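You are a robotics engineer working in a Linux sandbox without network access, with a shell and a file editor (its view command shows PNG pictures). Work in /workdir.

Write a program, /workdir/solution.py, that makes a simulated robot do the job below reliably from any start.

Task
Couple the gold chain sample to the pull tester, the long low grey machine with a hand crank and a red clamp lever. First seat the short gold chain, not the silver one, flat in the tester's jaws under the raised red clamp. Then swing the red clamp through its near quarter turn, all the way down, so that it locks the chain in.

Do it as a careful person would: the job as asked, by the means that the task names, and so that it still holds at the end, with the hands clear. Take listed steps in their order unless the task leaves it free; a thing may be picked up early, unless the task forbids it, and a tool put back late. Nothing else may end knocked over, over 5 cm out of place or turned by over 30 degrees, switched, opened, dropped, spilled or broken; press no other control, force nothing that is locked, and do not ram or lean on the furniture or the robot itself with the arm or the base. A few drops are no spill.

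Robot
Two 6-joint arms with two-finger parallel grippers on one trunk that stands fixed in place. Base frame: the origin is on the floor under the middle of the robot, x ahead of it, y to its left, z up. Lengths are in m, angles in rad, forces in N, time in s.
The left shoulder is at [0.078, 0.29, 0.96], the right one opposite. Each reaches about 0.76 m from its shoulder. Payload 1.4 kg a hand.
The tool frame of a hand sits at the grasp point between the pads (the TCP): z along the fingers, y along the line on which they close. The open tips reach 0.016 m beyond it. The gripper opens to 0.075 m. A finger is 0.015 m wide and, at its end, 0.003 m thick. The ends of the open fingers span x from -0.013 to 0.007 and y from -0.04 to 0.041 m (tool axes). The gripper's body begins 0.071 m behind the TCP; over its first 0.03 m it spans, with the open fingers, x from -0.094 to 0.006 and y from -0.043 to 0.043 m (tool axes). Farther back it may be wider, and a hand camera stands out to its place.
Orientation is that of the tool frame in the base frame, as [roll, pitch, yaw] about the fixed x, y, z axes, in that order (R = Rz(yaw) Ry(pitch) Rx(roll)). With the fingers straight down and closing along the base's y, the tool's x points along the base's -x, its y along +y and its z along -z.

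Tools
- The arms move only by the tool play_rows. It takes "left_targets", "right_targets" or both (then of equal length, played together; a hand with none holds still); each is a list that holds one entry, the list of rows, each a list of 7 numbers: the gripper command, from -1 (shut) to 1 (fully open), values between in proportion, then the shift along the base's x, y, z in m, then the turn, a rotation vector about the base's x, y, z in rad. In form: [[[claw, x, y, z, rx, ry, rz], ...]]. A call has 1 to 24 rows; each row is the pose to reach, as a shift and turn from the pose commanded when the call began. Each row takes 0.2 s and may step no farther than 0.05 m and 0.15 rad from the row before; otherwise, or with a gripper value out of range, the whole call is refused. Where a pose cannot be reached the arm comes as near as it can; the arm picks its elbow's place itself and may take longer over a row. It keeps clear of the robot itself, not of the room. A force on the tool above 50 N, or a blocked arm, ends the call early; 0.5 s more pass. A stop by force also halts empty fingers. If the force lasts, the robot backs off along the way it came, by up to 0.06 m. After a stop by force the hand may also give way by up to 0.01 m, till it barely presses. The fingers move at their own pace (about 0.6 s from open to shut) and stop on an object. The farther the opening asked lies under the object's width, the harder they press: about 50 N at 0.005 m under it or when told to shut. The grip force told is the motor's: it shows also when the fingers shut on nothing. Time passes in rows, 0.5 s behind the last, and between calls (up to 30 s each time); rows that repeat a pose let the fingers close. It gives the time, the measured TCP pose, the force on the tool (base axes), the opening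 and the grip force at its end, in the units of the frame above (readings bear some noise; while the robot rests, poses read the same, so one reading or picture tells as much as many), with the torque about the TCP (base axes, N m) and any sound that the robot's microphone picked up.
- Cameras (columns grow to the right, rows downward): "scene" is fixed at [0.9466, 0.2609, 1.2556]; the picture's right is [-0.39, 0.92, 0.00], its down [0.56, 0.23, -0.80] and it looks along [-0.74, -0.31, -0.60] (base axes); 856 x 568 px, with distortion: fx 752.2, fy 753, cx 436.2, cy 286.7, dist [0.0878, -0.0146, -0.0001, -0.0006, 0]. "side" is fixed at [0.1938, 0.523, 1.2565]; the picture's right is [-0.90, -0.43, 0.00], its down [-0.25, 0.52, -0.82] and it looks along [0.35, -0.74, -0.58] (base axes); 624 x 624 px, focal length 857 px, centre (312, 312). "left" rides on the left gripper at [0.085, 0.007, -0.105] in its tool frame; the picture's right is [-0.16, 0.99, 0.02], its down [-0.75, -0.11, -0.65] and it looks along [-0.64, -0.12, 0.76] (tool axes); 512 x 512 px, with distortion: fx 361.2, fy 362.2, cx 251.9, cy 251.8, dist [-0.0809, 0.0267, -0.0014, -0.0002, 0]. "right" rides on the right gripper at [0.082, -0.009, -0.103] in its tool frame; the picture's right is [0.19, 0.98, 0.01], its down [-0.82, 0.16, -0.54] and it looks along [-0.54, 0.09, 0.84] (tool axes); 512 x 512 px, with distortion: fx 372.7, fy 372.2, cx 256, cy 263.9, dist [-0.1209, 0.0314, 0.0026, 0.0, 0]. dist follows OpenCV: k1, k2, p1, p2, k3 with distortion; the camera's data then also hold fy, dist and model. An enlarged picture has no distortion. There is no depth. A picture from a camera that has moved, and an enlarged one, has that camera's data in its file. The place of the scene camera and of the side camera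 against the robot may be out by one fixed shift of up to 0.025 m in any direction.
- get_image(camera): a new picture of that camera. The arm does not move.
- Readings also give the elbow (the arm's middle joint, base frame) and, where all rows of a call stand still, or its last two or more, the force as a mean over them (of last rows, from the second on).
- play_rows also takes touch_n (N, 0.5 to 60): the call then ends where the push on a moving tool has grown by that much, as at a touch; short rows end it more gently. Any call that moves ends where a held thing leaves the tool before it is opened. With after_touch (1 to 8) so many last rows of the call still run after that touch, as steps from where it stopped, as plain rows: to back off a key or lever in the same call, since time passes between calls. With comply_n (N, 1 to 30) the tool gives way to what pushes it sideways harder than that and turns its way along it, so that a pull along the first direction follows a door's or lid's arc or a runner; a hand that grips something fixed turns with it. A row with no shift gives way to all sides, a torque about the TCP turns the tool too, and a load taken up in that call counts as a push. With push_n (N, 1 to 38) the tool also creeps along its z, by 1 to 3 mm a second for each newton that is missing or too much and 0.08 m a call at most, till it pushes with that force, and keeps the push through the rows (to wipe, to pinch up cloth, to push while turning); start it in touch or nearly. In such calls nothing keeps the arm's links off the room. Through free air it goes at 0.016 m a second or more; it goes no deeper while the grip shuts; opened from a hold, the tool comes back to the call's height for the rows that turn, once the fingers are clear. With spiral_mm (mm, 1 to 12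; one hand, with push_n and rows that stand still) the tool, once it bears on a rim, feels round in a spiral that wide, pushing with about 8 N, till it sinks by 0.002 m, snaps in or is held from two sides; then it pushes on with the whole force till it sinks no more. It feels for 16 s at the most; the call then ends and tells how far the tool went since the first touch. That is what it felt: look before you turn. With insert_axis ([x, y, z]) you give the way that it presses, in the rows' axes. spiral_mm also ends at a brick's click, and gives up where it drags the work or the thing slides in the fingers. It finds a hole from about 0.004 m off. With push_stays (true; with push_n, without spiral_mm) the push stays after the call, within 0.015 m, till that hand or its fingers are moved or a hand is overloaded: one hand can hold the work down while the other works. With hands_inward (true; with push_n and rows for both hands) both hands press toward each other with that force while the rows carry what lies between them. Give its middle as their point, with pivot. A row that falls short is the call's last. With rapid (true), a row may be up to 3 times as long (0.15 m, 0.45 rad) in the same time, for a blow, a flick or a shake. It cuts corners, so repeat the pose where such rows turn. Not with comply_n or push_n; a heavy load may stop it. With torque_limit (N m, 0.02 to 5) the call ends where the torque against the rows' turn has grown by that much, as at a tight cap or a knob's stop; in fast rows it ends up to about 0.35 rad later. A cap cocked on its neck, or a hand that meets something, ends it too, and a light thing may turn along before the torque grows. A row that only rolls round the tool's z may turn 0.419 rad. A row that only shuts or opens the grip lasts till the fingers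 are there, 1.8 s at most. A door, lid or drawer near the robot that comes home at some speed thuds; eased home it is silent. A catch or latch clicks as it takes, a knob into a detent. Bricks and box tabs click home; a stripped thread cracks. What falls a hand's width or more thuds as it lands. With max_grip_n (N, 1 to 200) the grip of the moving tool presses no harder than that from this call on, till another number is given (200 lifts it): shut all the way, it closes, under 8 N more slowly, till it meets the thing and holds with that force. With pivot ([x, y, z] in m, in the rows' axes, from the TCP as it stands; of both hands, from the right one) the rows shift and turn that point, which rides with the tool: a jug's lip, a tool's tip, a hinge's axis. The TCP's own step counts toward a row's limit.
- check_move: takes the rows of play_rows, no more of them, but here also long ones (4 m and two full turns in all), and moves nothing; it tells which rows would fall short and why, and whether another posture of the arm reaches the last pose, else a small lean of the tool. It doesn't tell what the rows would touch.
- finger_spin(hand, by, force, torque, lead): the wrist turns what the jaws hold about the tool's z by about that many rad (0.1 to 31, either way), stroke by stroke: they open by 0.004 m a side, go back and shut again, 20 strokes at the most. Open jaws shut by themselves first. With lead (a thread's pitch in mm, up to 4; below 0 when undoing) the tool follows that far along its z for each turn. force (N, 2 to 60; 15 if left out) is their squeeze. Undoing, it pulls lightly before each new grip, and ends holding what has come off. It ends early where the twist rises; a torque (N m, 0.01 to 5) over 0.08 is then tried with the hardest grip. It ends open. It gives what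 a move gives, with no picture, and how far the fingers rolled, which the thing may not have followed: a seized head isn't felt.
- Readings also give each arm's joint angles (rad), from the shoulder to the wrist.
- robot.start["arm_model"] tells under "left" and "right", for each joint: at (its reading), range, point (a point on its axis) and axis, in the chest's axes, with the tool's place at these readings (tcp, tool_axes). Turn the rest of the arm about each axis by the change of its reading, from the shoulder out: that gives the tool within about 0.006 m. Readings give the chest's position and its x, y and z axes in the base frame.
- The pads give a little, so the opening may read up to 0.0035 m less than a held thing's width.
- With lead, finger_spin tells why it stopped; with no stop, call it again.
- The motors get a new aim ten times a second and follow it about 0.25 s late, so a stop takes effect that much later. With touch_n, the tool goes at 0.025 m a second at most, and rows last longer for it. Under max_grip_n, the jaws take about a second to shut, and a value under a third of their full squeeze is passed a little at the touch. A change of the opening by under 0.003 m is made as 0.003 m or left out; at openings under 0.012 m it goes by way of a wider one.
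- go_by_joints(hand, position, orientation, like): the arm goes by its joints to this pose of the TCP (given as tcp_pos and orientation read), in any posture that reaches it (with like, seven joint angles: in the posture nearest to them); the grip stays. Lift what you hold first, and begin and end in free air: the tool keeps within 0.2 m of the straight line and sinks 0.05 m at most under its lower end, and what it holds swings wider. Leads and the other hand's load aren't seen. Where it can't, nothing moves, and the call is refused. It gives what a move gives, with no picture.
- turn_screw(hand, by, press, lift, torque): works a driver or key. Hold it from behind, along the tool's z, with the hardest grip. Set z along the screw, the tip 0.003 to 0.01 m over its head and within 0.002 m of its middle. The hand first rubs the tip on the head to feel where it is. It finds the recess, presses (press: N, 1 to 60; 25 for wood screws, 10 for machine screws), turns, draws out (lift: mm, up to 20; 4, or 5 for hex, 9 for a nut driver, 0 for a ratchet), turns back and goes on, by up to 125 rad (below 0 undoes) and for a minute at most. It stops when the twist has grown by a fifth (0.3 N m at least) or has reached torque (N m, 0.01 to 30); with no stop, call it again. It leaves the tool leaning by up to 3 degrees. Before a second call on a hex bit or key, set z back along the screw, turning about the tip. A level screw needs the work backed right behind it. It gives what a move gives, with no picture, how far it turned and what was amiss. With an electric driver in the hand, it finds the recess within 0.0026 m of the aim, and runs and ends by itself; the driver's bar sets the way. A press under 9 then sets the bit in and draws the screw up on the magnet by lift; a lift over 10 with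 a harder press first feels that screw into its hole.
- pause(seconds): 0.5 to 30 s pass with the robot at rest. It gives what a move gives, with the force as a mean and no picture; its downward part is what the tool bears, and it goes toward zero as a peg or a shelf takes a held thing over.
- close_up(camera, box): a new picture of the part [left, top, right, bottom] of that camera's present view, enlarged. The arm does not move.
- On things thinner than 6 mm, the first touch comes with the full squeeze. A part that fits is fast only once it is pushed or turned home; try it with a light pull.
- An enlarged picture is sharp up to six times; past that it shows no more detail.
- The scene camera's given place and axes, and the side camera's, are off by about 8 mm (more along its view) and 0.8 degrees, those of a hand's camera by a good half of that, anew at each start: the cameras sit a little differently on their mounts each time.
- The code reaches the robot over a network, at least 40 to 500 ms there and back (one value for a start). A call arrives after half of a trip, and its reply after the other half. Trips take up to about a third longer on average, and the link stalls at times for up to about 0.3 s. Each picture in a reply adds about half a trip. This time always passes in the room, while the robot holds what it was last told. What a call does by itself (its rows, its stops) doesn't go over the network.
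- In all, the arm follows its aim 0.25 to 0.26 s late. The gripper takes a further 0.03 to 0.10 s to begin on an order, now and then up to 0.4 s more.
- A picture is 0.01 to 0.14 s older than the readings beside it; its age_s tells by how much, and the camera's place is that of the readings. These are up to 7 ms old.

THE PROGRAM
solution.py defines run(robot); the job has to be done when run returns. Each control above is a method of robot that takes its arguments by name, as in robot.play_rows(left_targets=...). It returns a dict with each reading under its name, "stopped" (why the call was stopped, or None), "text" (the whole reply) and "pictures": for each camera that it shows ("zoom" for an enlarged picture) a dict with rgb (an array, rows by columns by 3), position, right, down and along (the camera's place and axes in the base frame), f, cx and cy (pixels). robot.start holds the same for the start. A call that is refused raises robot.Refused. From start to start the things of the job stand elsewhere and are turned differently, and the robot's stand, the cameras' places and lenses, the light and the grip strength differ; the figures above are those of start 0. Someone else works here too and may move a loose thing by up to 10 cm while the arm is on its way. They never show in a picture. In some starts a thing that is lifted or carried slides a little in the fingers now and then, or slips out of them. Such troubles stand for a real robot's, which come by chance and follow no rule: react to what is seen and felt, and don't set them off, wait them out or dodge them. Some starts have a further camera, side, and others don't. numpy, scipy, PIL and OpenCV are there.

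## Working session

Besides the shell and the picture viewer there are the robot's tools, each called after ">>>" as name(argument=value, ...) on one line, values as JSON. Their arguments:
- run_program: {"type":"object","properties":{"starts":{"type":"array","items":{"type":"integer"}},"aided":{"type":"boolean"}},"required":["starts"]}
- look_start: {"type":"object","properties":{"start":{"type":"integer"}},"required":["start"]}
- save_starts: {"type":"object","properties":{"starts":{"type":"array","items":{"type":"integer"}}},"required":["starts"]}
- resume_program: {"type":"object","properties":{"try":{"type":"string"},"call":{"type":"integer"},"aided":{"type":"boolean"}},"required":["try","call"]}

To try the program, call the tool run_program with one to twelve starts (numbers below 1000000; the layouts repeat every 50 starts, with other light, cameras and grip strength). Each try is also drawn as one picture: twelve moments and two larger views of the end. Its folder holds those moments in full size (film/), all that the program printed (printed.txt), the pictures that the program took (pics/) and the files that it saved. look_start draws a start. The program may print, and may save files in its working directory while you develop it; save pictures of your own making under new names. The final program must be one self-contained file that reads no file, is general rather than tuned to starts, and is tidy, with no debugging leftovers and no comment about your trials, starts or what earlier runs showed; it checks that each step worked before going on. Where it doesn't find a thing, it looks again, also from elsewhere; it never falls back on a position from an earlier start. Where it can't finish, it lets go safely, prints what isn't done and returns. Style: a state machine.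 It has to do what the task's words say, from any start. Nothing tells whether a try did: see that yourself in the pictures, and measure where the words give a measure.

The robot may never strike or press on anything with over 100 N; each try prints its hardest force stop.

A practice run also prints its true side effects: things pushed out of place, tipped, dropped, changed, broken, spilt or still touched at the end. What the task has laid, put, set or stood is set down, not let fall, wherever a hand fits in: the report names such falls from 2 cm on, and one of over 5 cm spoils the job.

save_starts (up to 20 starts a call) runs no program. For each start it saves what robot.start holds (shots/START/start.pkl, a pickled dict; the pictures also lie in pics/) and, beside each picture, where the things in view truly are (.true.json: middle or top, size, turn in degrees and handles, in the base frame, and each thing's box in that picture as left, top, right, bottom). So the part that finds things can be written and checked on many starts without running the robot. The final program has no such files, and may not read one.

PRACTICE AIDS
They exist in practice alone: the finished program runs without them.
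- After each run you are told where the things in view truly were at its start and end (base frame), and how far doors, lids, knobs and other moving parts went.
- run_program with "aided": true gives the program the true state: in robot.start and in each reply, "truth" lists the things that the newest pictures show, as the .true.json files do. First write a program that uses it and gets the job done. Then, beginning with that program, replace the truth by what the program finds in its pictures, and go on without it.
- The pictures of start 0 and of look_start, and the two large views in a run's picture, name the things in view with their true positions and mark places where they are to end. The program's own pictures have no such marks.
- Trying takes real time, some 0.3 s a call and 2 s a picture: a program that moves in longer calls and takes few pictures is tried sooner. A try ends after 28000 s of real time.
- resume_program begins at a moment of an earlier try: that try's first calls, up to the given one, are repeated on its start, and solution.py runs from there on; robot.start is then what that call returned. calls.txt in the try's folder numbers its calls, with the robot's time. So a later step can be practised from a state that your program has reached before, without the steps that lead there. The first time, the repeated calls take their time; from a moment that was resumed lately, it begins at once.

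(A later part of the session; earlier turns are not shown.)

View /workdir/dev/m_scene.png

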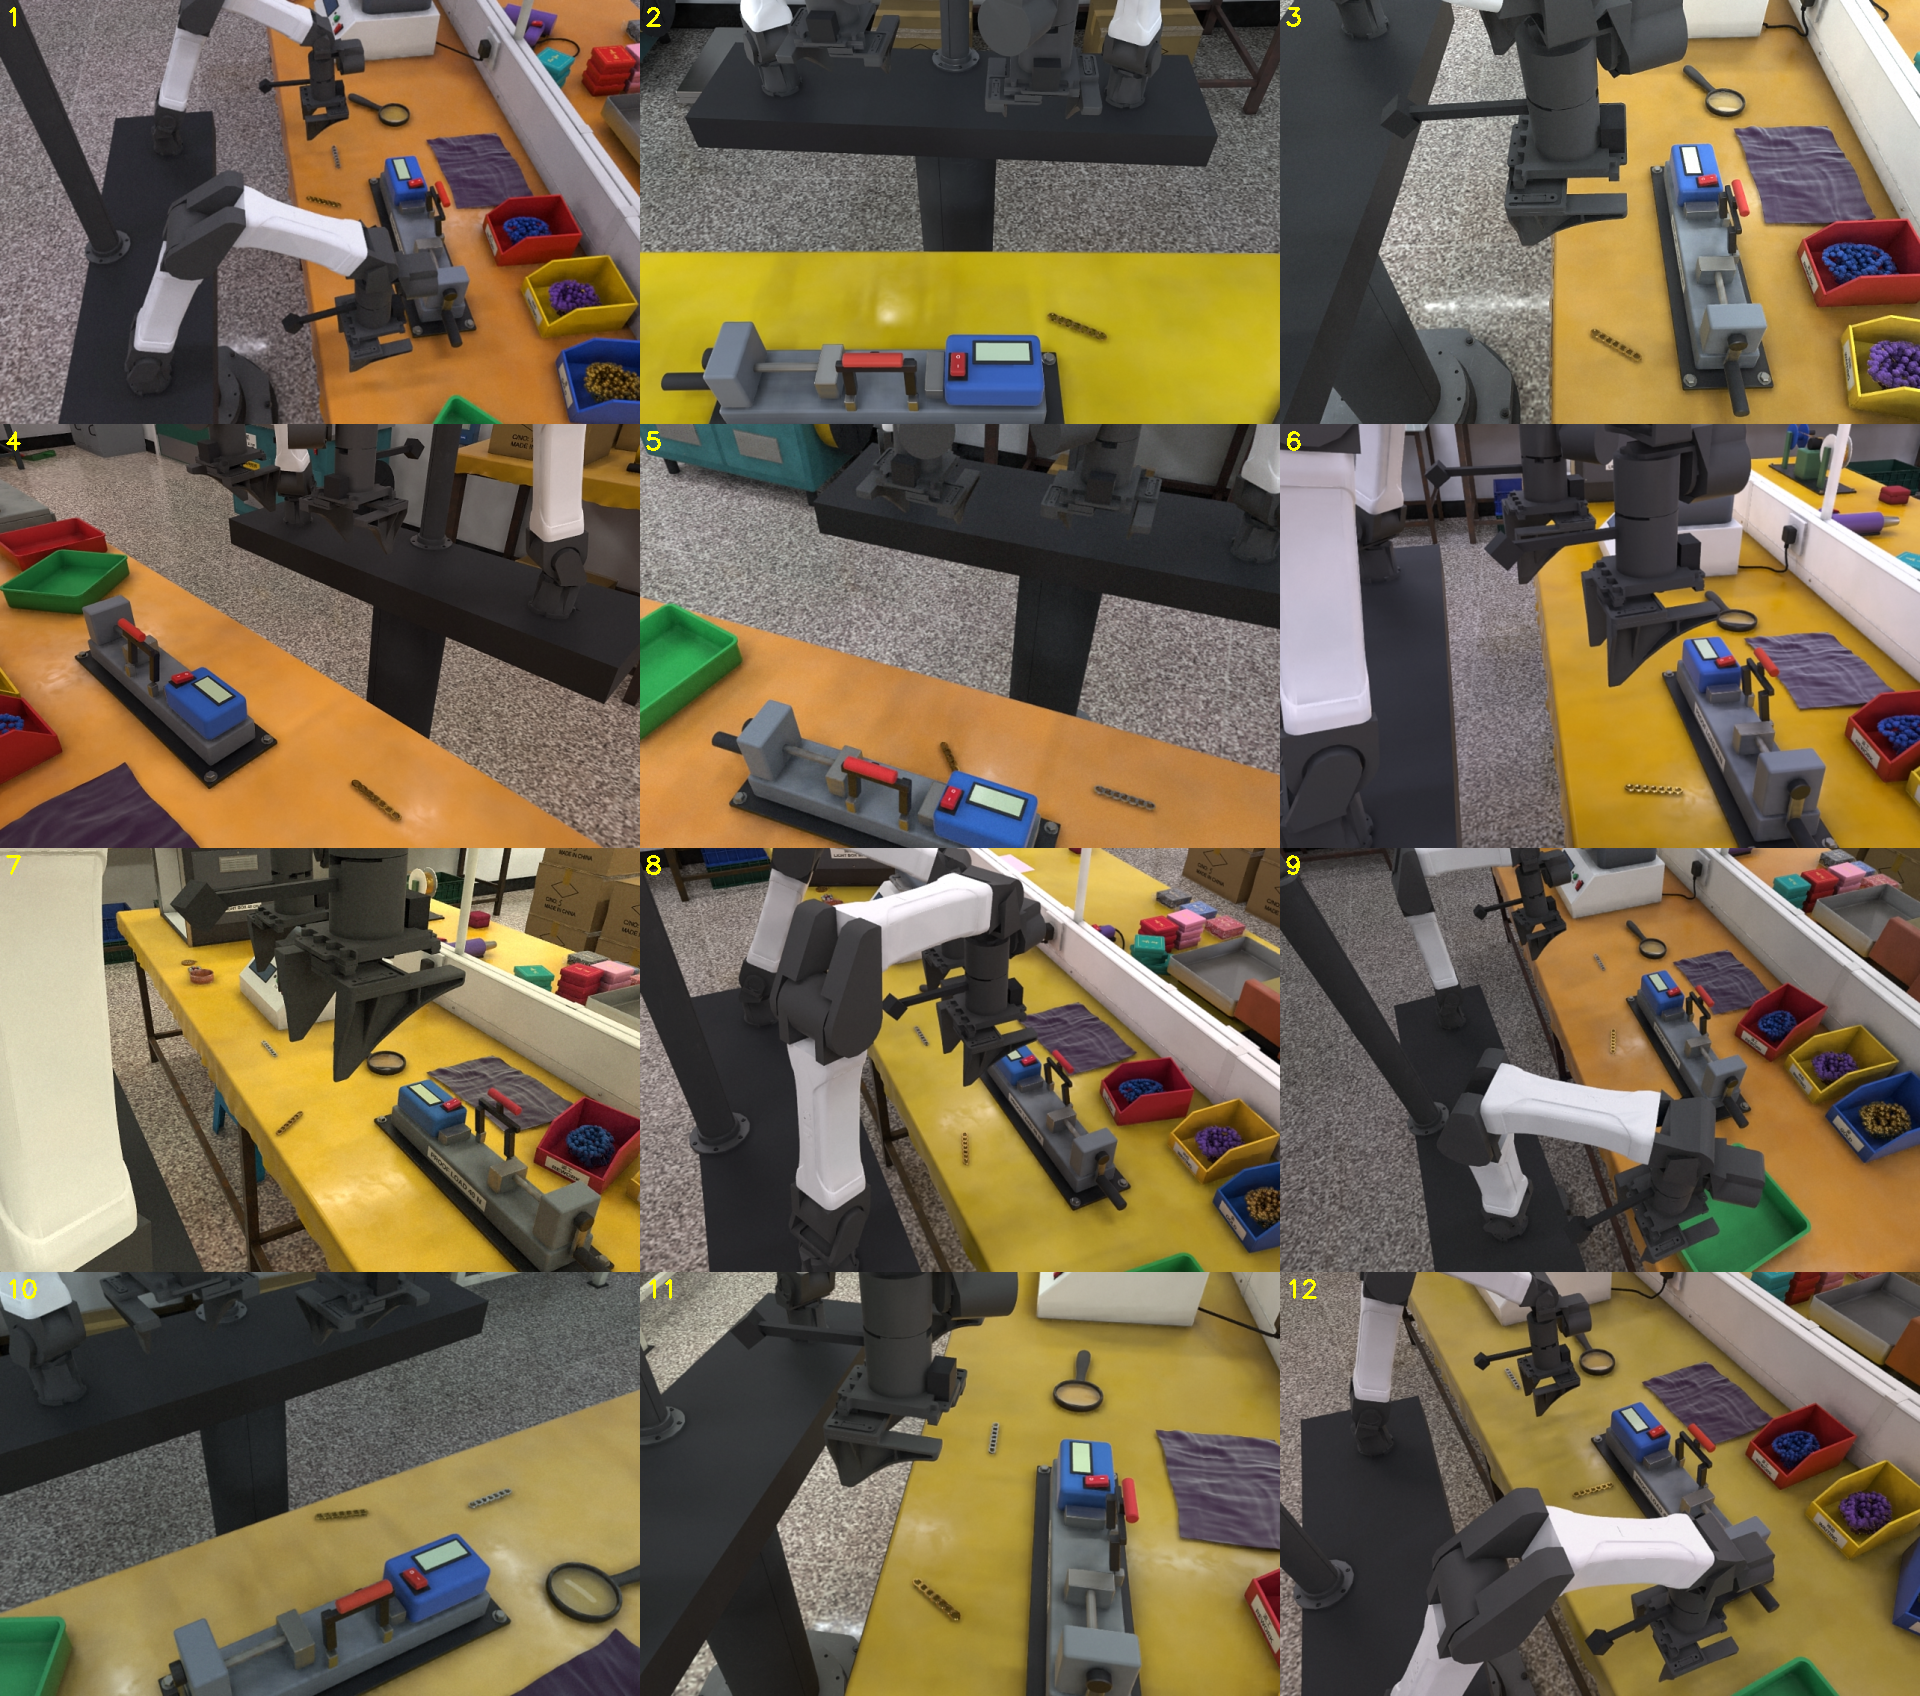

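View /workdir/dev/m_side.png

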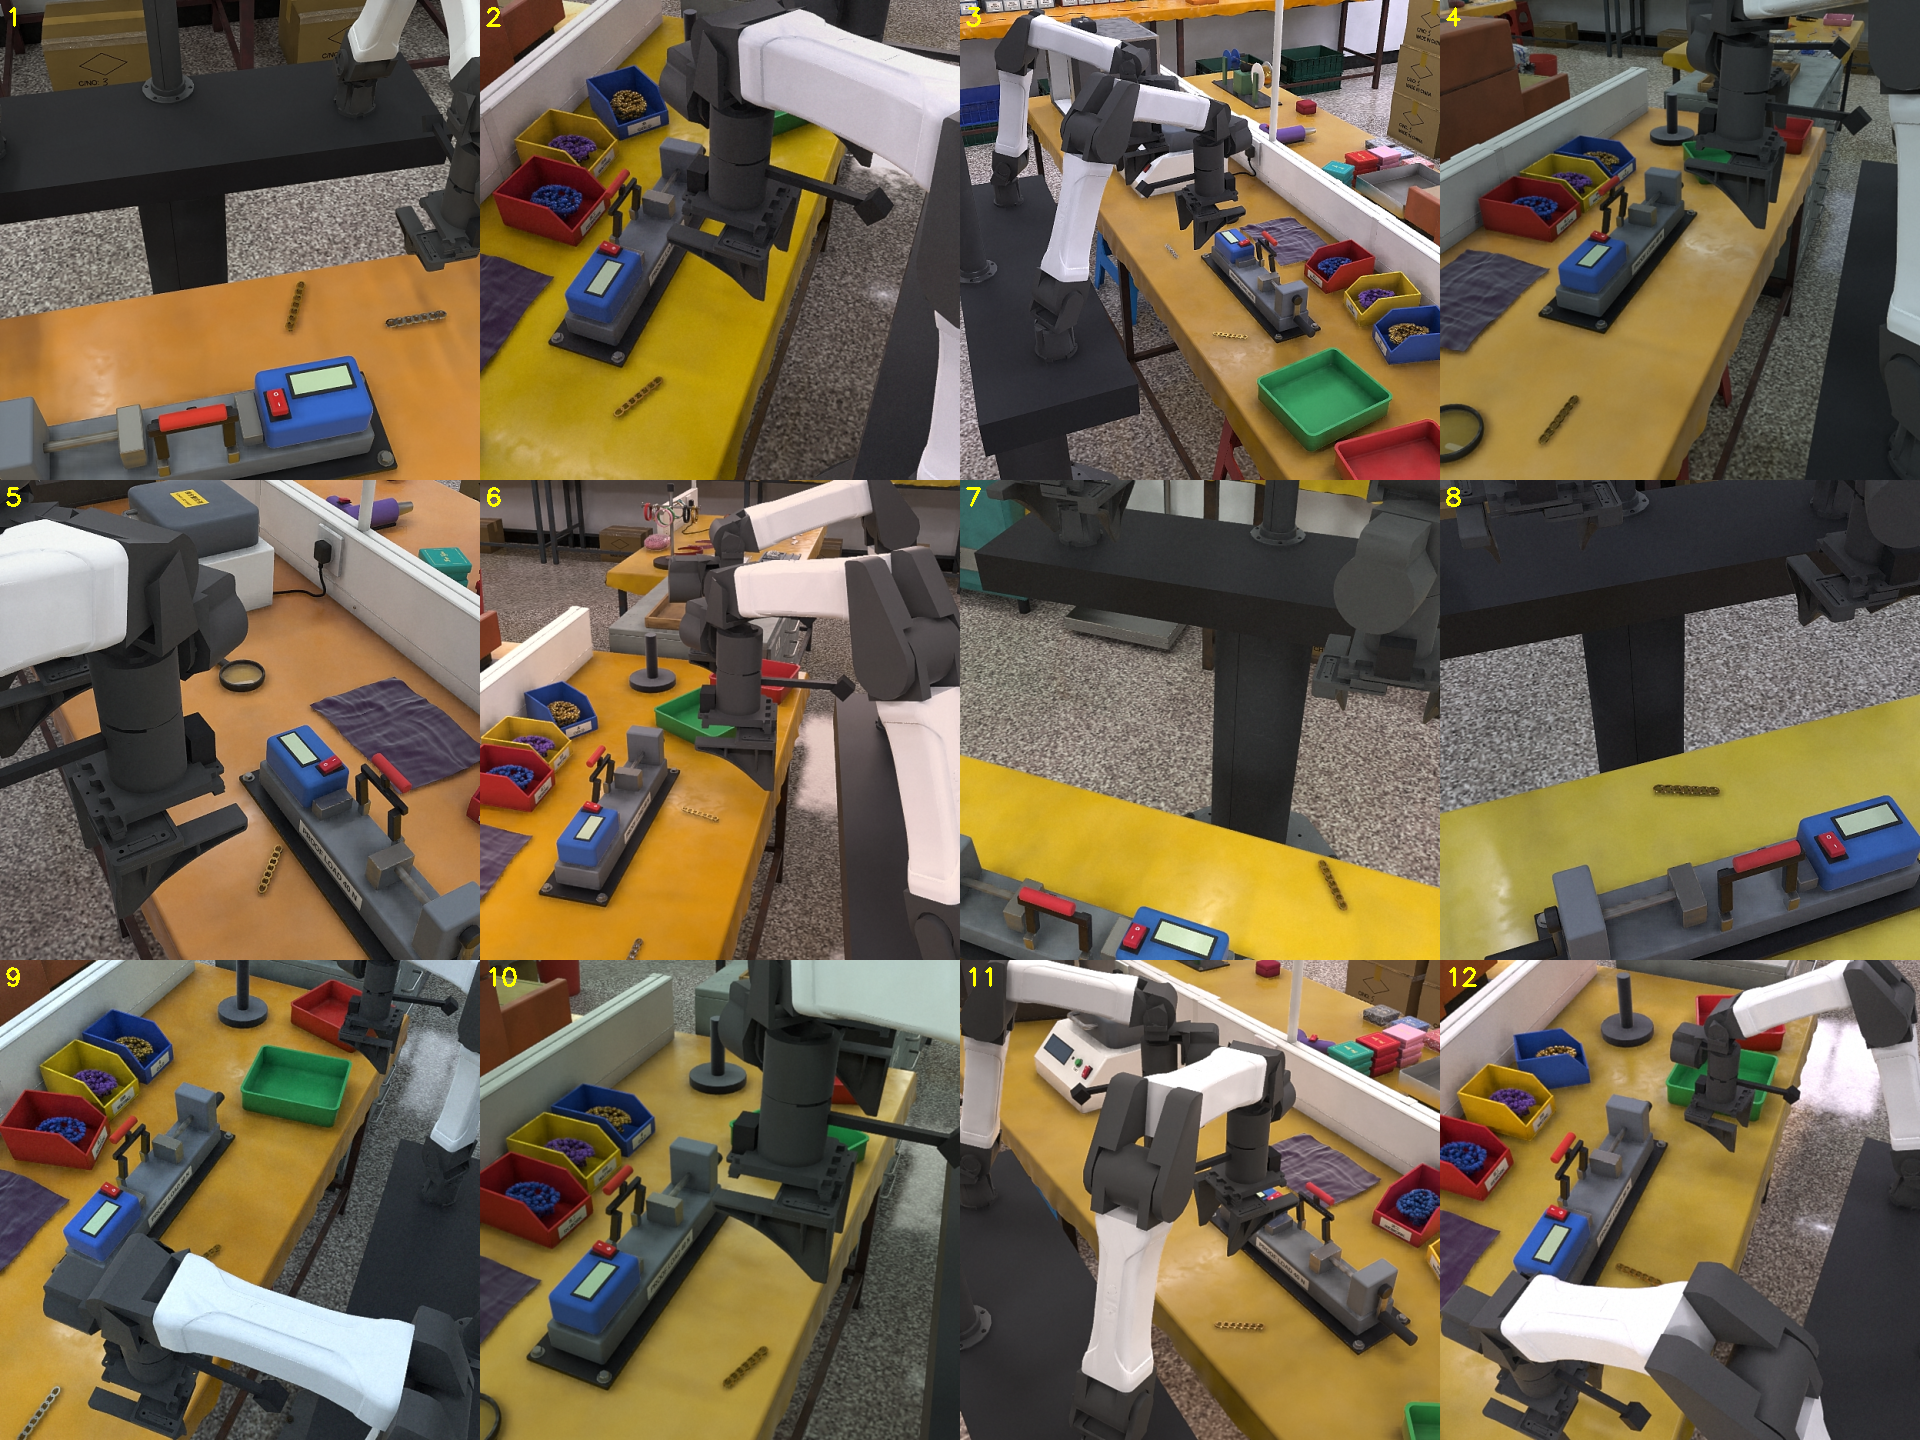

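View /workdir/dev/m_left.png

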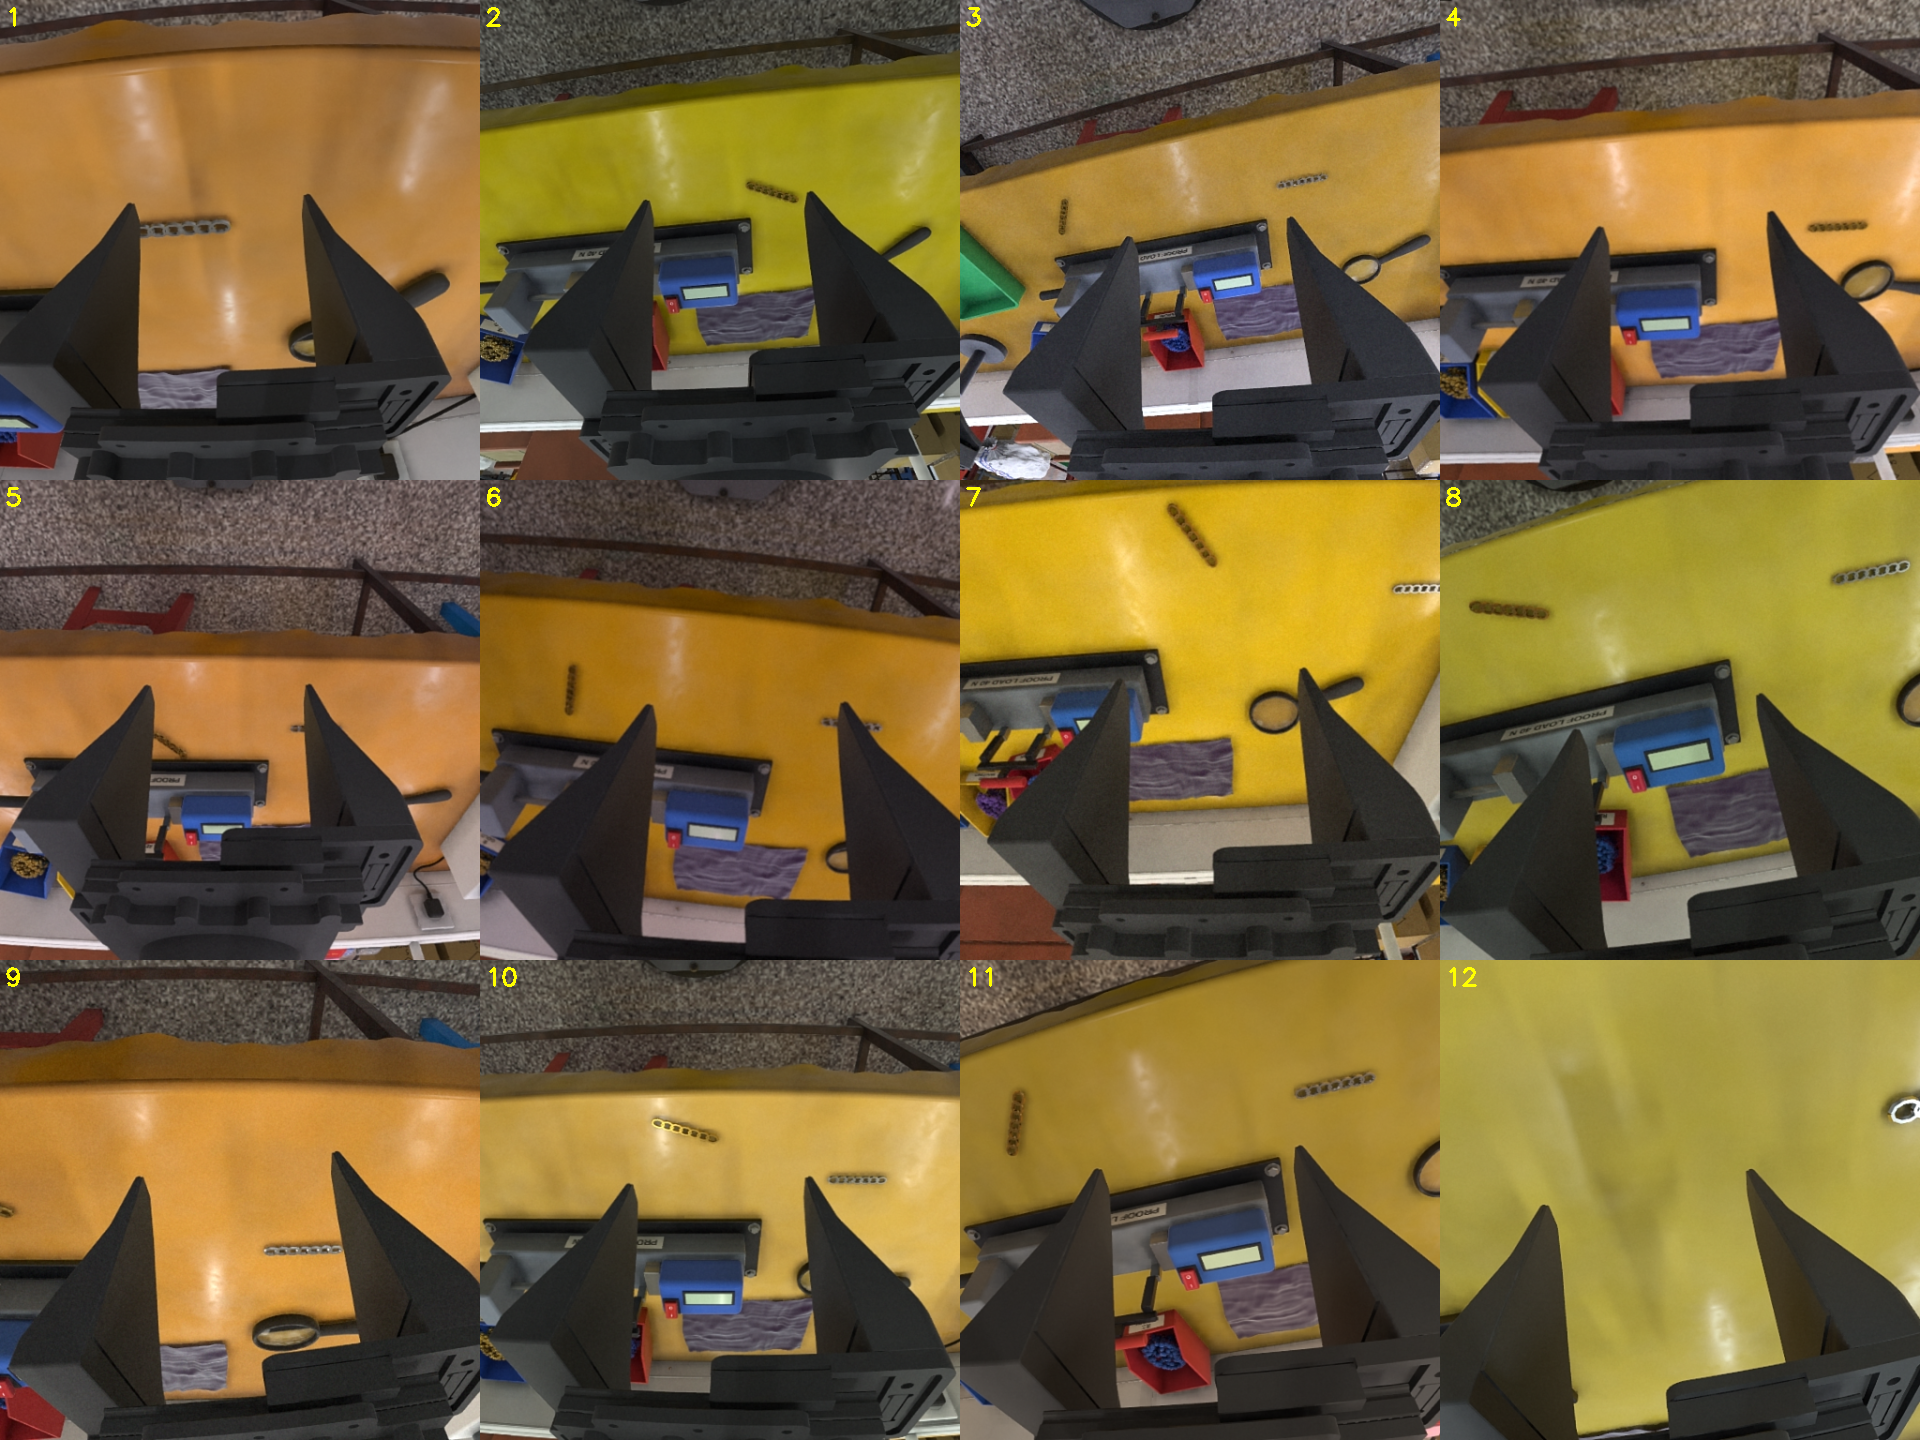

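```bash
cd /workdir; cat > solution.py <<'E'
import numpy as np, pickle, cv2
def proj(p,X):
    d=np.array(X)-p['position']; z=d@p['along']
    return p['cx']+p['f']*(d@p['right'])/z, p['cy']+p['f']*(d@p['down'])/z, z
def run(robot):
    s=robot.start
    T={t['name']:t for t in (s['truth']['things'] if isinstance(s['truth'],dict) else s['truth'])}
    print(s['truth'])
    j=np.array(T['pull tester jaws']['top'])+[0.01,0,0.04]
    out=[]
    for cam in ('scene','side'):
        u,v,z=proj(s['pictures'][cam],j)
        h=s['pictures'][cam]['f']*0.09/z
        H,W=s['pictures'][cam]['rgb'].shape[:2]
        r=robot.close_up(camera=cam,box=[max(0,int(u-h)),max(0,int(v-h)),min(W,int(u+h)),min(H,int(v+h))])
        print({k:v for k,v in r.items() if k not in('pictures','truth')})
        for c,p in r['pictures'].items(): print(c,{a:(b if a!='rgb' else b.shape) for a,b in p.items()})
        out.append(r)
    r=robot.play_rows(left_targets=[[[1,0,0,0.02,0,0,0],[1,0,0,0.04,0,0,0]]])
    print({k:v for k,v in r.items() if k not in('pictures','truth')}, list(r['pictures']))
    r=robot.check_move(left_targets=[[[1,0.5,0,0.0,0,0,0]]])
    print(r)
    r=robot.get_image(camera='left')
    print({k:v for k,v in r.items() if k not in('pictures','truth')}, list(r['pictures']))
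    r=robot.close_up(camera='left',box=[0,0,512,512])
    for c,p in r['pictures'].items(): print(c,{a:(b if a!='rgb' else b.shape) for a,b in p.items()})
    r=robot.close_up(camera='left',box=[100,100,400,250])
    for c,p in r['pictures'].items(): print(c,{a:(b if a!='rgb' else b.shape) for a,b in p.items()})
    pickle.dump(out,open('zo.pkl','wb'))
E
```

```text
(no output)
```

>>> run_program(starts=[5,11,3], aided=true)

```text
start 5: the program ran to its end; ended at 4 s after 7 calls; force stops 0; side effects: none; picture: runs/003_start5/film.png
truly, at the start (base frame, m): chain test length middle [0.521, -0.044, 0.73], turned 42.0 degrees; pull tester jaws top [0.613, -0.088, 0.777], turned -91.0 degrees; pull tester clamp middle [0.643, -0.089, 0.849], turned to 80.0 degrees (shut 0.0, open 80.0); chain test length middle [0.495, 0.186, 0.73], turned -91.0 degrees; pull tester power switch middle [0.627, -0.006, 0.831], turned to -0.0 degrees (shut 0.0, open 24.0); pull tester crank middle [0.611, -0.295, 0.79], turned to 0.0 degrees (shut 0.0, open 360.0)
truly, at the end (base frame, m): chain test length middle [0.521, -0.044, 0.73], turned 42.0 degrees; pull tester jaws top [0.613, -0.088, 0.777], turned -91.0 degrees; pull tester clamp middle [0.643, -0.089, 0.849], turned to 80.0 degrees (shut 0.0, open 80.0); pull tester power switch middle [0.627, -0.006, 0.831], turned to -0.0 degrees (shut 0.0, open 24.0); chain test length middle [0.495, 0.186, 0.73], turned -91.0 degrees; pull tester crank middle [0.611, -0.295, 0.79], turned to 0.0 degrees (shut 0.0, open 360.0)
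truly, parts that move: pull tester clamp turns from 0 (shut) to 80 (open) degrees: 80 at the start, 80 to 80 on the way, 80 at the end; pull tester power switch turns from 0 (shut) to 24 (open) degrees: -0 at the start, -0 to -0 on the way, -0 at the end; pull tester crank turns from 0 (shut) to 360 (open) degrees: 0 at the start, 0 to 0 on the way, 0 at the end
398, 1.215], 'right_tcp_pos': [0.2996, -0.1448, 0.9874], 'right_orientation': [3.135, 0.0, -3.138], 'right_force': [-0.1, -0.7, -0.2], 'right_wrist_torque': [0.02, 0.01, -0.01], 'right_opening': 0.0751, 'right_gripper_force': 0.1, 'right_joint angles': [0.497, 0.192, 0.0, 1.587, 1.36, 1.564, 0.494], 'right_elbow': [0.122, -0.2659, 1.219], "left joints allow a turn about the tool's z of": [0.0, -1.222], 'chest position': [-0.0001, -0.0003, 0.9602], 'chest axes': [[1.0, 0.0, 0.0], [0.0, 1.0, 0.0], [0.0, 0.0, 1.0]]} []
{'stopped': None, 'text': 'left hand would fall short: row 1 (row 1: joint 4 at its end (1 is at the shoulder); short by 0.5 m and 0.0 rad; no clear posture reaches the last pose from here)', 'left hand would fall short': 'row 1 (row 1: joint 4 at its end (1 is at the shoulder); short by 0.5 m and 0.0 rad; no clear posture reaches the last pose from here)', 'truth': [{'name': 'chain test length', 'centre': [0.521, -0.044, 0.73], 'size': [0.08, 0.013, 0.006], 'yaw': 42.0, 'tilt': 0, 'foot_top_z': [0.727, 0.733]}, {'name': 'pull tester jaws', 'top': [0.613, -0.088, 0.777], 'size': [0.085, 0.031], 'yaw': -91.0}, {'name': 'pull tester clamp', 'centre': [0.643, -0.089, 0.849], 'handles': [[0.649, -0.089, 0.877]], 'moves': 'turns', 'axis': [0.02, 1.0, 0.0], 'pivot': [0.649, -0.089, 0.794], 'now': 80.0, 'shut_open': [0.0, 80.0]}, {'name': 'pull tester power switch', 'centre': [0.627, -0.006, 0.831], 'moves':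 'turns', 'axis': [0.02, 1.0, 0.0], 'pivot': [0.627, -0.006, 0.829], 'now': -0.0, 'shut_open': [0.0, 24.0]}, {'name': 'chain test length', 'centre': [0.495, 0.186, 0.73], 'size': [0.08, 0.013, 0.006], 'yaw': -91.0, 'tilt': 0, 'foot_top_z': [0.727, 0.733]}, {'name': 'pull tester crank', 'centre': [0.611, -0.295, 0.79], 'handles': [[0.611, -0.311, 0.776]], 'moves': 'turns', 'axis': [0.02, 1.0, 0.0], 'pivot': [0.612, -0.267, 0.826], 'now': 0.0, 'shut_open': [0.0, 360.0]}], 'pictures': {}}
{'stopped': None, 'text': 'taken', 'taken': ''} ['left']
zoom {'position': array([0.1757, 0.0818, 1.1315]), 'right': array([0.0025, 1.    , 0.0053]), 'down': array([ 0.7693, -0.0052,  0.6389]), 'along': array([ 0.6389,  0.0025, -0.7693]), 'f': 317.0, 'cx': 271.5, 'cy': 258.5, 'age_s': 0.024, 'rgb': (512, 512, 3)}
zoom {'position': array([0.1757, 0.0818, 1.1315]), 'right': array([0.0025, 1.    , 0.0053]), 'down': array([ 0.7693, -0.0052,  0.6389]), 'along': array([ 0.6389,  0.0025, -0.7693]), 'f': 580.2, 'cx': 293.6, 'cy': 399.7, 'age_s': 0.045, 'rgb': (512, 512, 3)}

start 11: the program ran to its end; ended at 2 s after 7 calls; force stops 0; side effects: none; picture: runs/003_start11/film.png
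truly, at the start (base frame, m): chain test length middle [0.379, -0.095, 0.719], turned 147.0 degrees; pull tester jaws top [0.558, -0.019, 0.765], turned -86.0 degrees; pull tester clamp middle [0.59, -0.017, 0.841], turned to 80.0 degrees (shut 0.0, open 80.0); pull tester power switch middle [0.564, 0.072, 0.817], turned to -0.0 degrees (shut 0.0, open 24.0); chain test length middle [0.398, 0.263, 0.719], turned -86.0 degrees; pull tester crank middle [0.579, -0.247, 0.775], turned to 0.0 degrees (shut 0.0, open 360.0)
truly, at the end (base frame, m): chain test length middle [0.379, -0.095, 0.719], turned 147.0 degrees; pull tester jaws top [0.558, -0.019, 0.765], turned -86.0 degrees; pull tester clamp middle [0.59, -0.017, 0.841], turned to 80.0 degrees (shut 0.0, open 80.0); pull tester power switch middle [0.564, 0.072, 0.817], turned to -0.0 degrees (shut 0.0, open 24.0); chain test length middle [0.398, 0.263, 0.719], turned -86.0 degrees; pull tester crank middle [0.579, -0.247, 0.775], turned to 0.0 degrees (shut 0.0, open 360.0)
truly, parts that move: pull tester clamp turns from 0 (shut) to 80 (open) degrees: 80 at the start, 80 to 80 on the way, 80 at the end; pull tester power switch turns from 0 (shut) to 24 (open) degrees: -0 at the start, -0 to -0 on the way, -0 at the end; pull tester crank turns from 0 (shut) to 360 (open) degrees: 0 at the start, 0 to 0 on the way, 0 at the end
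.2141], 'right_tcp_pos': [0.31, -0.1211, 0.9833], 'right_orientation': [3.133, 0.0, -3.14], 'right_force': [1.0, 0.4, -0.1], 'right_wrist_torque': [-0.04, 0.01, -0.03], 'right_opening': 0.075, 'right_gripper_force': 0.0, 'right_joint angles': [0.543, 0.272, 0.0, 1.503, 1.361, 1.562, 0.541], 'right_elbow': [0.1379, -0.2531, 1.214], "left joints allow a turn about the tool's z of": [2.793, -1.571], 'chest position': [-0.0, -0.0001, 0.9601], 'chest axes': [[1.0, 0.0, 0.0], [0.0, 1.0, 0.0], [0.0, 0.0, 1.0]]} []
{'stopped': None, 'text': 'left hand would fall short: row 1 (row 1: joint 4 at its end (1 is at the shoulder); short by 0.488 m and 0.0 rad; no clear posture reaches the last pose from here)', 'left hand would fall short': 'row 1 (row 1: joint 4 at its end (1 is at the shoulder); short by 0.488 m and 0.0 rad; no clear posture reaches the last pose from here)', 'truth': [{'name': 'chain test length', 'centre': [0.379, -0.095, 0.719], 'size': [0.088, 0.014, 0.006], 'yaw': 147.0, 'tilt': 0, 'foot_top_z': [0.716, 0.722]}, {'name': 'pull tester jaws', 'top': [0.558, -0.019, 0.765], 'size': [0.094, 0.034], 'yaw': -86.0}, {'name': 'pull tester clamp', 'centre': [0.59, -0.017, 0.841], 'handles': [[0.596, -0.017, 0.872]], 'moves': 'turns', 'axis': [-0.08, 1.0, 0.0], 'pivot': [0.597, -0.016, 0.781], 'now': 80.0, 'shut_open': [0.0, 80.0]}, {'name': 'pull tester power switch', 'centre': [0.564, 0.072, 0.817], 'moves': 'turns', 'axis': [-0.08, 1.0, 0.0], 'pivot': [0.565, 0.072, 0.815], 'now': -0.0, 'shut_open': [0.0, 24.0]}, {'name': 'chain test length', 'centre': [0.398, 0.263, 0.719], 'size': [0.088, 0.014, 0.006], 'yaw': -86.0, 'tilt': 0, 'foot_top_z': [0.716, 0.722]}, {'name': 'pull tester crank', 'centre': [0.579, -0.247, 0.775], 'handles': [[0.58, -0.264, 0.761]], 'moves':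 'turns', 'axis': [-0.08, 1.0, 0.0], 'pivot': [0.576, -0.216, 0.813], 'now': 0.0, 'shut_open': [0.0, 360.0]}], 'pictures': {}}
{'stopped': None, 'text': 'taken', 'taken': ''} ['left']
zoom {'position': array([0.222 , 0.1332, 1.1264]), 'right': array([0.1271, 0.9917, 0.0142]), 'down': array([ 0.7652, -0.1072,  0.6348]), 'along': array([ 0.6311, -0.0698, -0.7725]), 'f': 353.6, 'cx': 252.8, 'cy': 253.3, 'age_s': 0.042, 'rgb': (512, 512, 3)}
zoom {'position': array([0.222 , 0.1332, 1.1264]), 'right': array([0.1271, 0.9918, 0.0142]), 'down': array([ 0.7652, -0.1071,  0.6348]), 'along': array([ 0.6312, -0.0698, -0.7725]), 'f': 633.6, 'cx': 263.0, 'cy': 390.1, 'age_s': 0.029, 'rgb': (512, 512, 3)}

start 3: the program ran to its end; ended at 3 s after 7 calls; force stops 0; side effects: none; picture: runs/003_start3/film.png
truly, at the start (base frame, m): chain test length middle [0.453, -0.141, 0.656], turned 148.0 degrees; pull tester jaws top [0.581, 0.0, 0.698], turned -87.0 degrees; pull tester clamp middle [0.61, 0.002, 0.766], turned to 80.0 degrees (shut 0.0, open 80.0); pull tester crank middle [0.594, -0.203, 0.707], turned to 0.0 degrees (shut 0.0, open 360.0); pull tester power switch middle [0.589, 0.082, 0.745], turned to -0.0 degrees (shut 0.0, open 24.0); chain test length middle [0.455, 0.255, 0.656], turned -87.0 degrees; green pass tub middle [0.53, -0.404, 0.676], turned -81.0 degrees
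truly, at the end (base frame, m): chain test length middle [0.453, -0.141, 0.656], turned 148.0 degrees; pull tester jaws top [0.581, 0.0, 0.698], turned -87.0 degrees; pull tester clamp middle [0.61, 0.002, 0.766], turned to 80.0 degrees (shut 0.0, open 80.0); pull tester crank middle [0.594, -0.203, 0.707], turned to 0.0 degrees (shut 0.0, open 360.0); pull tester power switch middle [0.589, 0.082, 0.745], turned to -0.0 degrees (shut 0.0, open 24.0); chain test length middle [0.455, 0.255, 0.656], turned -87.0 degrees; green pass tub middle [0.53, -0.404, 0.676], turned -81.0 degrees
truly, parts that move: pull tester clamp turns from 0 (shut) to 80 (open) degrees: 80 at the start, 80 to 80 on the way, 80 at the end; pull tester crank turns from 0 (shut) to 360 (open) degrees: 0 at the start, 0 to 0 on the way, 0 at the end; pull tester power switch turns from 0 (shut) to 24 (open) degrees: -0 at the start, -0 to -0 on the way, -0 at the end
e': [0.0, 0.03, 0.01], 'right_opening': 0.0749, 'right_gripper_force': 0.1, 'right_joint angles': [0.419, 0.442, 0.0, 1.463, 1.248, 1.564, 0.415], 'right_elbow': [0.1811, -0.246, 1.199], "left joints allow a turn about the tool's z of": [2.618, -1.571], 'chest position': [0.0, -0.0002, 0.9601], 'chest axes': [[1.0, 0.0, 0.0], [0.0, 1.0, 0.0], [0.0, 0.0, 1.0]]} []
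{'stopped': None, 'text': 'left hand would fall short: row 1 (row 1: joint 4 at its end (1 is at the shoulder); short by 0.437 m and 0.0 rad; no clear posture reaches the last pose from here)', 'left hand would fall short': 'row 1 (row 1: joint 4 at its end (1 is at the shoulder); short by 0.437 m and 0.0 rad; no clear posture reaches the last pose from here)', 'truth': [{'name': 'chain test length', 'centre': [0.453, -0.141, 0.656], 'size': [0.078, 0.012, 0.006], 'yaw': 148.0, 'tilt': 0, 'foot_top_z': [0.653, 0.659]}, {'name': 'pull tester jaws', 'top': [0.581, 0.0, 0.698], 'size': [0.084, 0.031], 'yaw': -87.0}, {'name': 'pull tester clamp', 'centre': [0.61, 0.002, 0.766], 'handles': [[0.615, 0.002, 0.794]], 'moves': 'turns', 'axis': [-0.05, 1.0, 0.0], 'pivot': [0.617, 0.002, 0.712], 'now': 80.0, 'shut_open': [0.0, 80.0]}, {'name': 'pull tester crank', 'centre': [0.594, -0.203, 0.707], 'handles': [[0.595, -0.218, 0.694]], 'moves': 'turns', 'axis': [-0.05, 1.0, 0.0], 'pivot': [0.593, -0.175, 0.741], 'now': 0.0, 'shut_open': [0.0, 360.0]}, {'name': 'pull tester power switch', 'centre': [0.589, 0.082, 0.745], 'moves': 'turns', 'axis': [-0.05, 1.0, 0.0], 'pivot': [0.59, 0.082, 0.743], 'now': -0.0, 'shut_open': [0.0, 24.0]}, {'name': 'chain test length', 'centre': [0.455, 0.255, 0.656], 'size': [0.078, 0.012, 0.006], 'yaw': -87.0, 'tilt': 0, 'foot_top_z': [0.653, 0.659]}, {'name': 'green pass tub', 'centre': [0.53, -0.404, 0.676], 'size': [0.169, 0.195, 0.046], 'yaw': -81.0, 'tilt': 0, 'foot_top_z': [0.653, 0.699]}], 'pictures': {}}
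{'stopped': None, 'text': 'taken', 'taken': ''} ['left']
zoom {'position': array([0.2192, 0.1474, 1.1108]), 'right': array([ 0.1631,  0.9864, -0.0195]), 'down': array([ 0.7832, -0.1174,  0.6106]), 'along': array([ 0.6001, -0.1149, -0.7917]), 'f': 294.8, 'cx': 258.6, 'cy': 259.9, 'age_s': 0.047, 'rgb': (512, 512, 3)}
zoom {'position': array([0.2192, 0.1474, 1.1108]), 'right': array([ 0.1631,  0.9864, -0.0195]), 'down': array([ 0.7832, -0.1174,  0.6106]), 'along': array([ 0.6001, -0.1149, -0.7917]), 'f': 519.8, 'cx': 272.3, 'cy': 402.1, 'age_s': 0.051, 'rgb': (512, 512, 3)}
```

```bash
cd /workdir; ls -R runs/003_start5; cat runs/003_start5/calls.txt; cut -c1-1800 runs/003_start5/printed.txt | sed -n 2,6p; python - <<'E'
import cv2,glob,numpy as np
ims=[]
for s in (5,11,3):
    f=sorted(glob.glob(f'/workdir/runs/003_start{s}/pics/*zoom*.png')+glob.glob(f'/workdir/runs/003_start{s}/pics/*zoom*.jpg'))
    print(f)
    ims.append(np.vstack([cv2.resize(cv2.imread(x),(600,600)) for x in f[:2]]))
cv2.imwrite('/workdir/dev/a.png',np.hstack(ims))
E
```

```text
runs/003_start5:
calls.txt
film
film.png
pics
printed.txt
solution.py
zo.pkl

runs/003_start5/film:
00_0s.png
01_0s.png
02_0s.png
03_0s.png
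04_0s.png
05_0s.png
06_4s.png
07_4s.png
08_4s.png
09_4s.png
10_4s.png
11_4s.png

runs/003_start5/pics:
000_left.json
000_left.png
000_right.json
000_right.png
000_scene.json
000_scene.png
000_side.json
000_side.png
001_zoom.json
001_zoom.png
002_zoom.json
002_zoom.png
005_left.json
005_left.png
006_zoom.json
006_zoom.png
007_zoom.json
007_zoom.png
1 0.2 s close_up
2 0.6 s close_up
3 2.1 s play_rows
4 2.4 s check_move
5 2.7 s get_image
6 3.1 s close_up
7 3.5 s close_up
{'stopped': None, 'text': '3.25 times; it has an f, cx and cy of its own', '3.25 times; it has an f, cx and cy of its own': ''}
zoom {'position': array([0.937 , 0.1127, 1.4062]), 'right': array([-0.3116,  0.9502,  0.    ]), 'down': array([ 0.6668,  0.2187, -0.7125]), 'along': array([-0.677 , -0.222 , -0.7017]), 'f': 2571.9, 'cx': 783.2, 'cy': -290.3, 'age_s': 0.109, 'rgb': (569, 856, 3)}
{'stopped': None, 'text': '3.22 times; it has an f, cx and cy of its own', '3.22 times; it has an f, cx and cy of its own': ''}
zoom {'position': array([ 0.2265, -0.4896,  1.4083]), 'right': array([ 0.8808, -0.4735,  0.    ]), 'down': array([-0.3039, -0.5654, -0.7668]), 'along': array([ 0.3631,  0.6754, -0.6419]), 'f': 2757.2, 'cx': -238.0, 'cy': -54.7, 'age_s': 0.104, 'rgb': (624, 624, 3)}
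{'stopped': None, 'text': "time: 2.1\nleft_tcp_pos: [0.2632, 0.0717, 1.027]\nleft_orientation: [-3.138, 0.011, 3.138]\nleft_force: [2.4, -1.5, 1.7]\nleft_wrist_torque: [0.01, 0.05, -0.02]\nleft_opening: 0.0751\nleft_gripper_force: 0.2\nleft_joint angles: [0.749, 0.258, 0.0, 1.342, 1.531, 1.576, 0.745]\nleft_elbow: [0.124, 0.2398, 1.215]\nright_tcp_pos: [0.2996, -0.1448, 0.9874]\nright_orientation: [3.135, 0.0, -3.138]\nright_force: [-0.1, -0.7, -0.2]\nright_wrist_torque: [0.02, 0.01, -0.01]\nright_opening: 0.0751\nright_gripper_force: 0.1\nright_joint angles: [0.497, 0.192, 0.0, 1.587, 1.36, 1.564, 0.494]\nright_elbow: [0.122, -0.2659, 1.219]\nleft joints allow a turn about the tool's z of: [0.0, -1.222]\nchest position: [-0.0001, -0.0003, 0.9602]\nchest axes: [[1.0, 0.0, 0.0], [0.0, 1.0, 0.0], [0.0, 0.0, 1.0]]", 'time': 2.1, 'left_tcp_pos': [0.2632, 0.0717, 1.027], 'left_orientation': [-3.138, 0.011, 3.138], 'left_force': [2.4, -1.5, 1.7], 'left_wrist_torque': [0.01, 0.05, -0.02], 'left_opening': 0.0751, 'left_gripper_force': 0.2, 'left_joint angles': [0.749, 0.258, 0.0, 1.342, 1.531, 1.576, 0.745], 'left_elbow': [0.124, 0.2398, 1.215], 'right_tcp_pos': [0.2996, -0.1448, 0.9874], 'right_orientation': [3.135, 0.0, -3.138], 'right_force': [-0.1, -0.7, -0.2], 'right_wrist_torque': [0.02, 0.01, -0.01], 'right_opening': 0.0751, 'right_gripper_force': 0.1, 'right_joint angles': [0.497, 0.192, 0.0, 1.587, 1.36, 1.564, 0.494], 'right_elbow': [0.122, -0.2659, 1.219], "left joints allow a turn about the tool's z of": [0.0, -1.222], 'chest position': [-0.0001, -0.0003, 0.9602], 'chest axes': [[1.0, 0.0, 0.0], [0.0, 1.0, 0.0], [0.0, 0.0, 1.0]]} []
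['/workdir/runs/003_start5/pics/001_zoom.png', '/workdir/runs/003_start5/pics/002_zoom.png', '/workdir/runs/003_start5/pics/006_zoom.png', '/workdir/runs/003_start5/pics/007_zoom.png']
['/workdir/runs/003_start11/pics/001_zoom.png', '/workdir/runs/003_start11/pics/002_zoom.png', '/workdir/runs/003_start11/pics/006_zoom.png', '/workdir/runs/003_start11/pics/007_zoom.png']
['/workdir/runs/003_start3/pics/001_zoom.png', '/workdir/runs/003_start3/pics/002_zoom.png', '/workdir/runs/003_start3/pics/006_zoom.png', '/workdir/runs/003_start3/pics/007_zoom.png']
```

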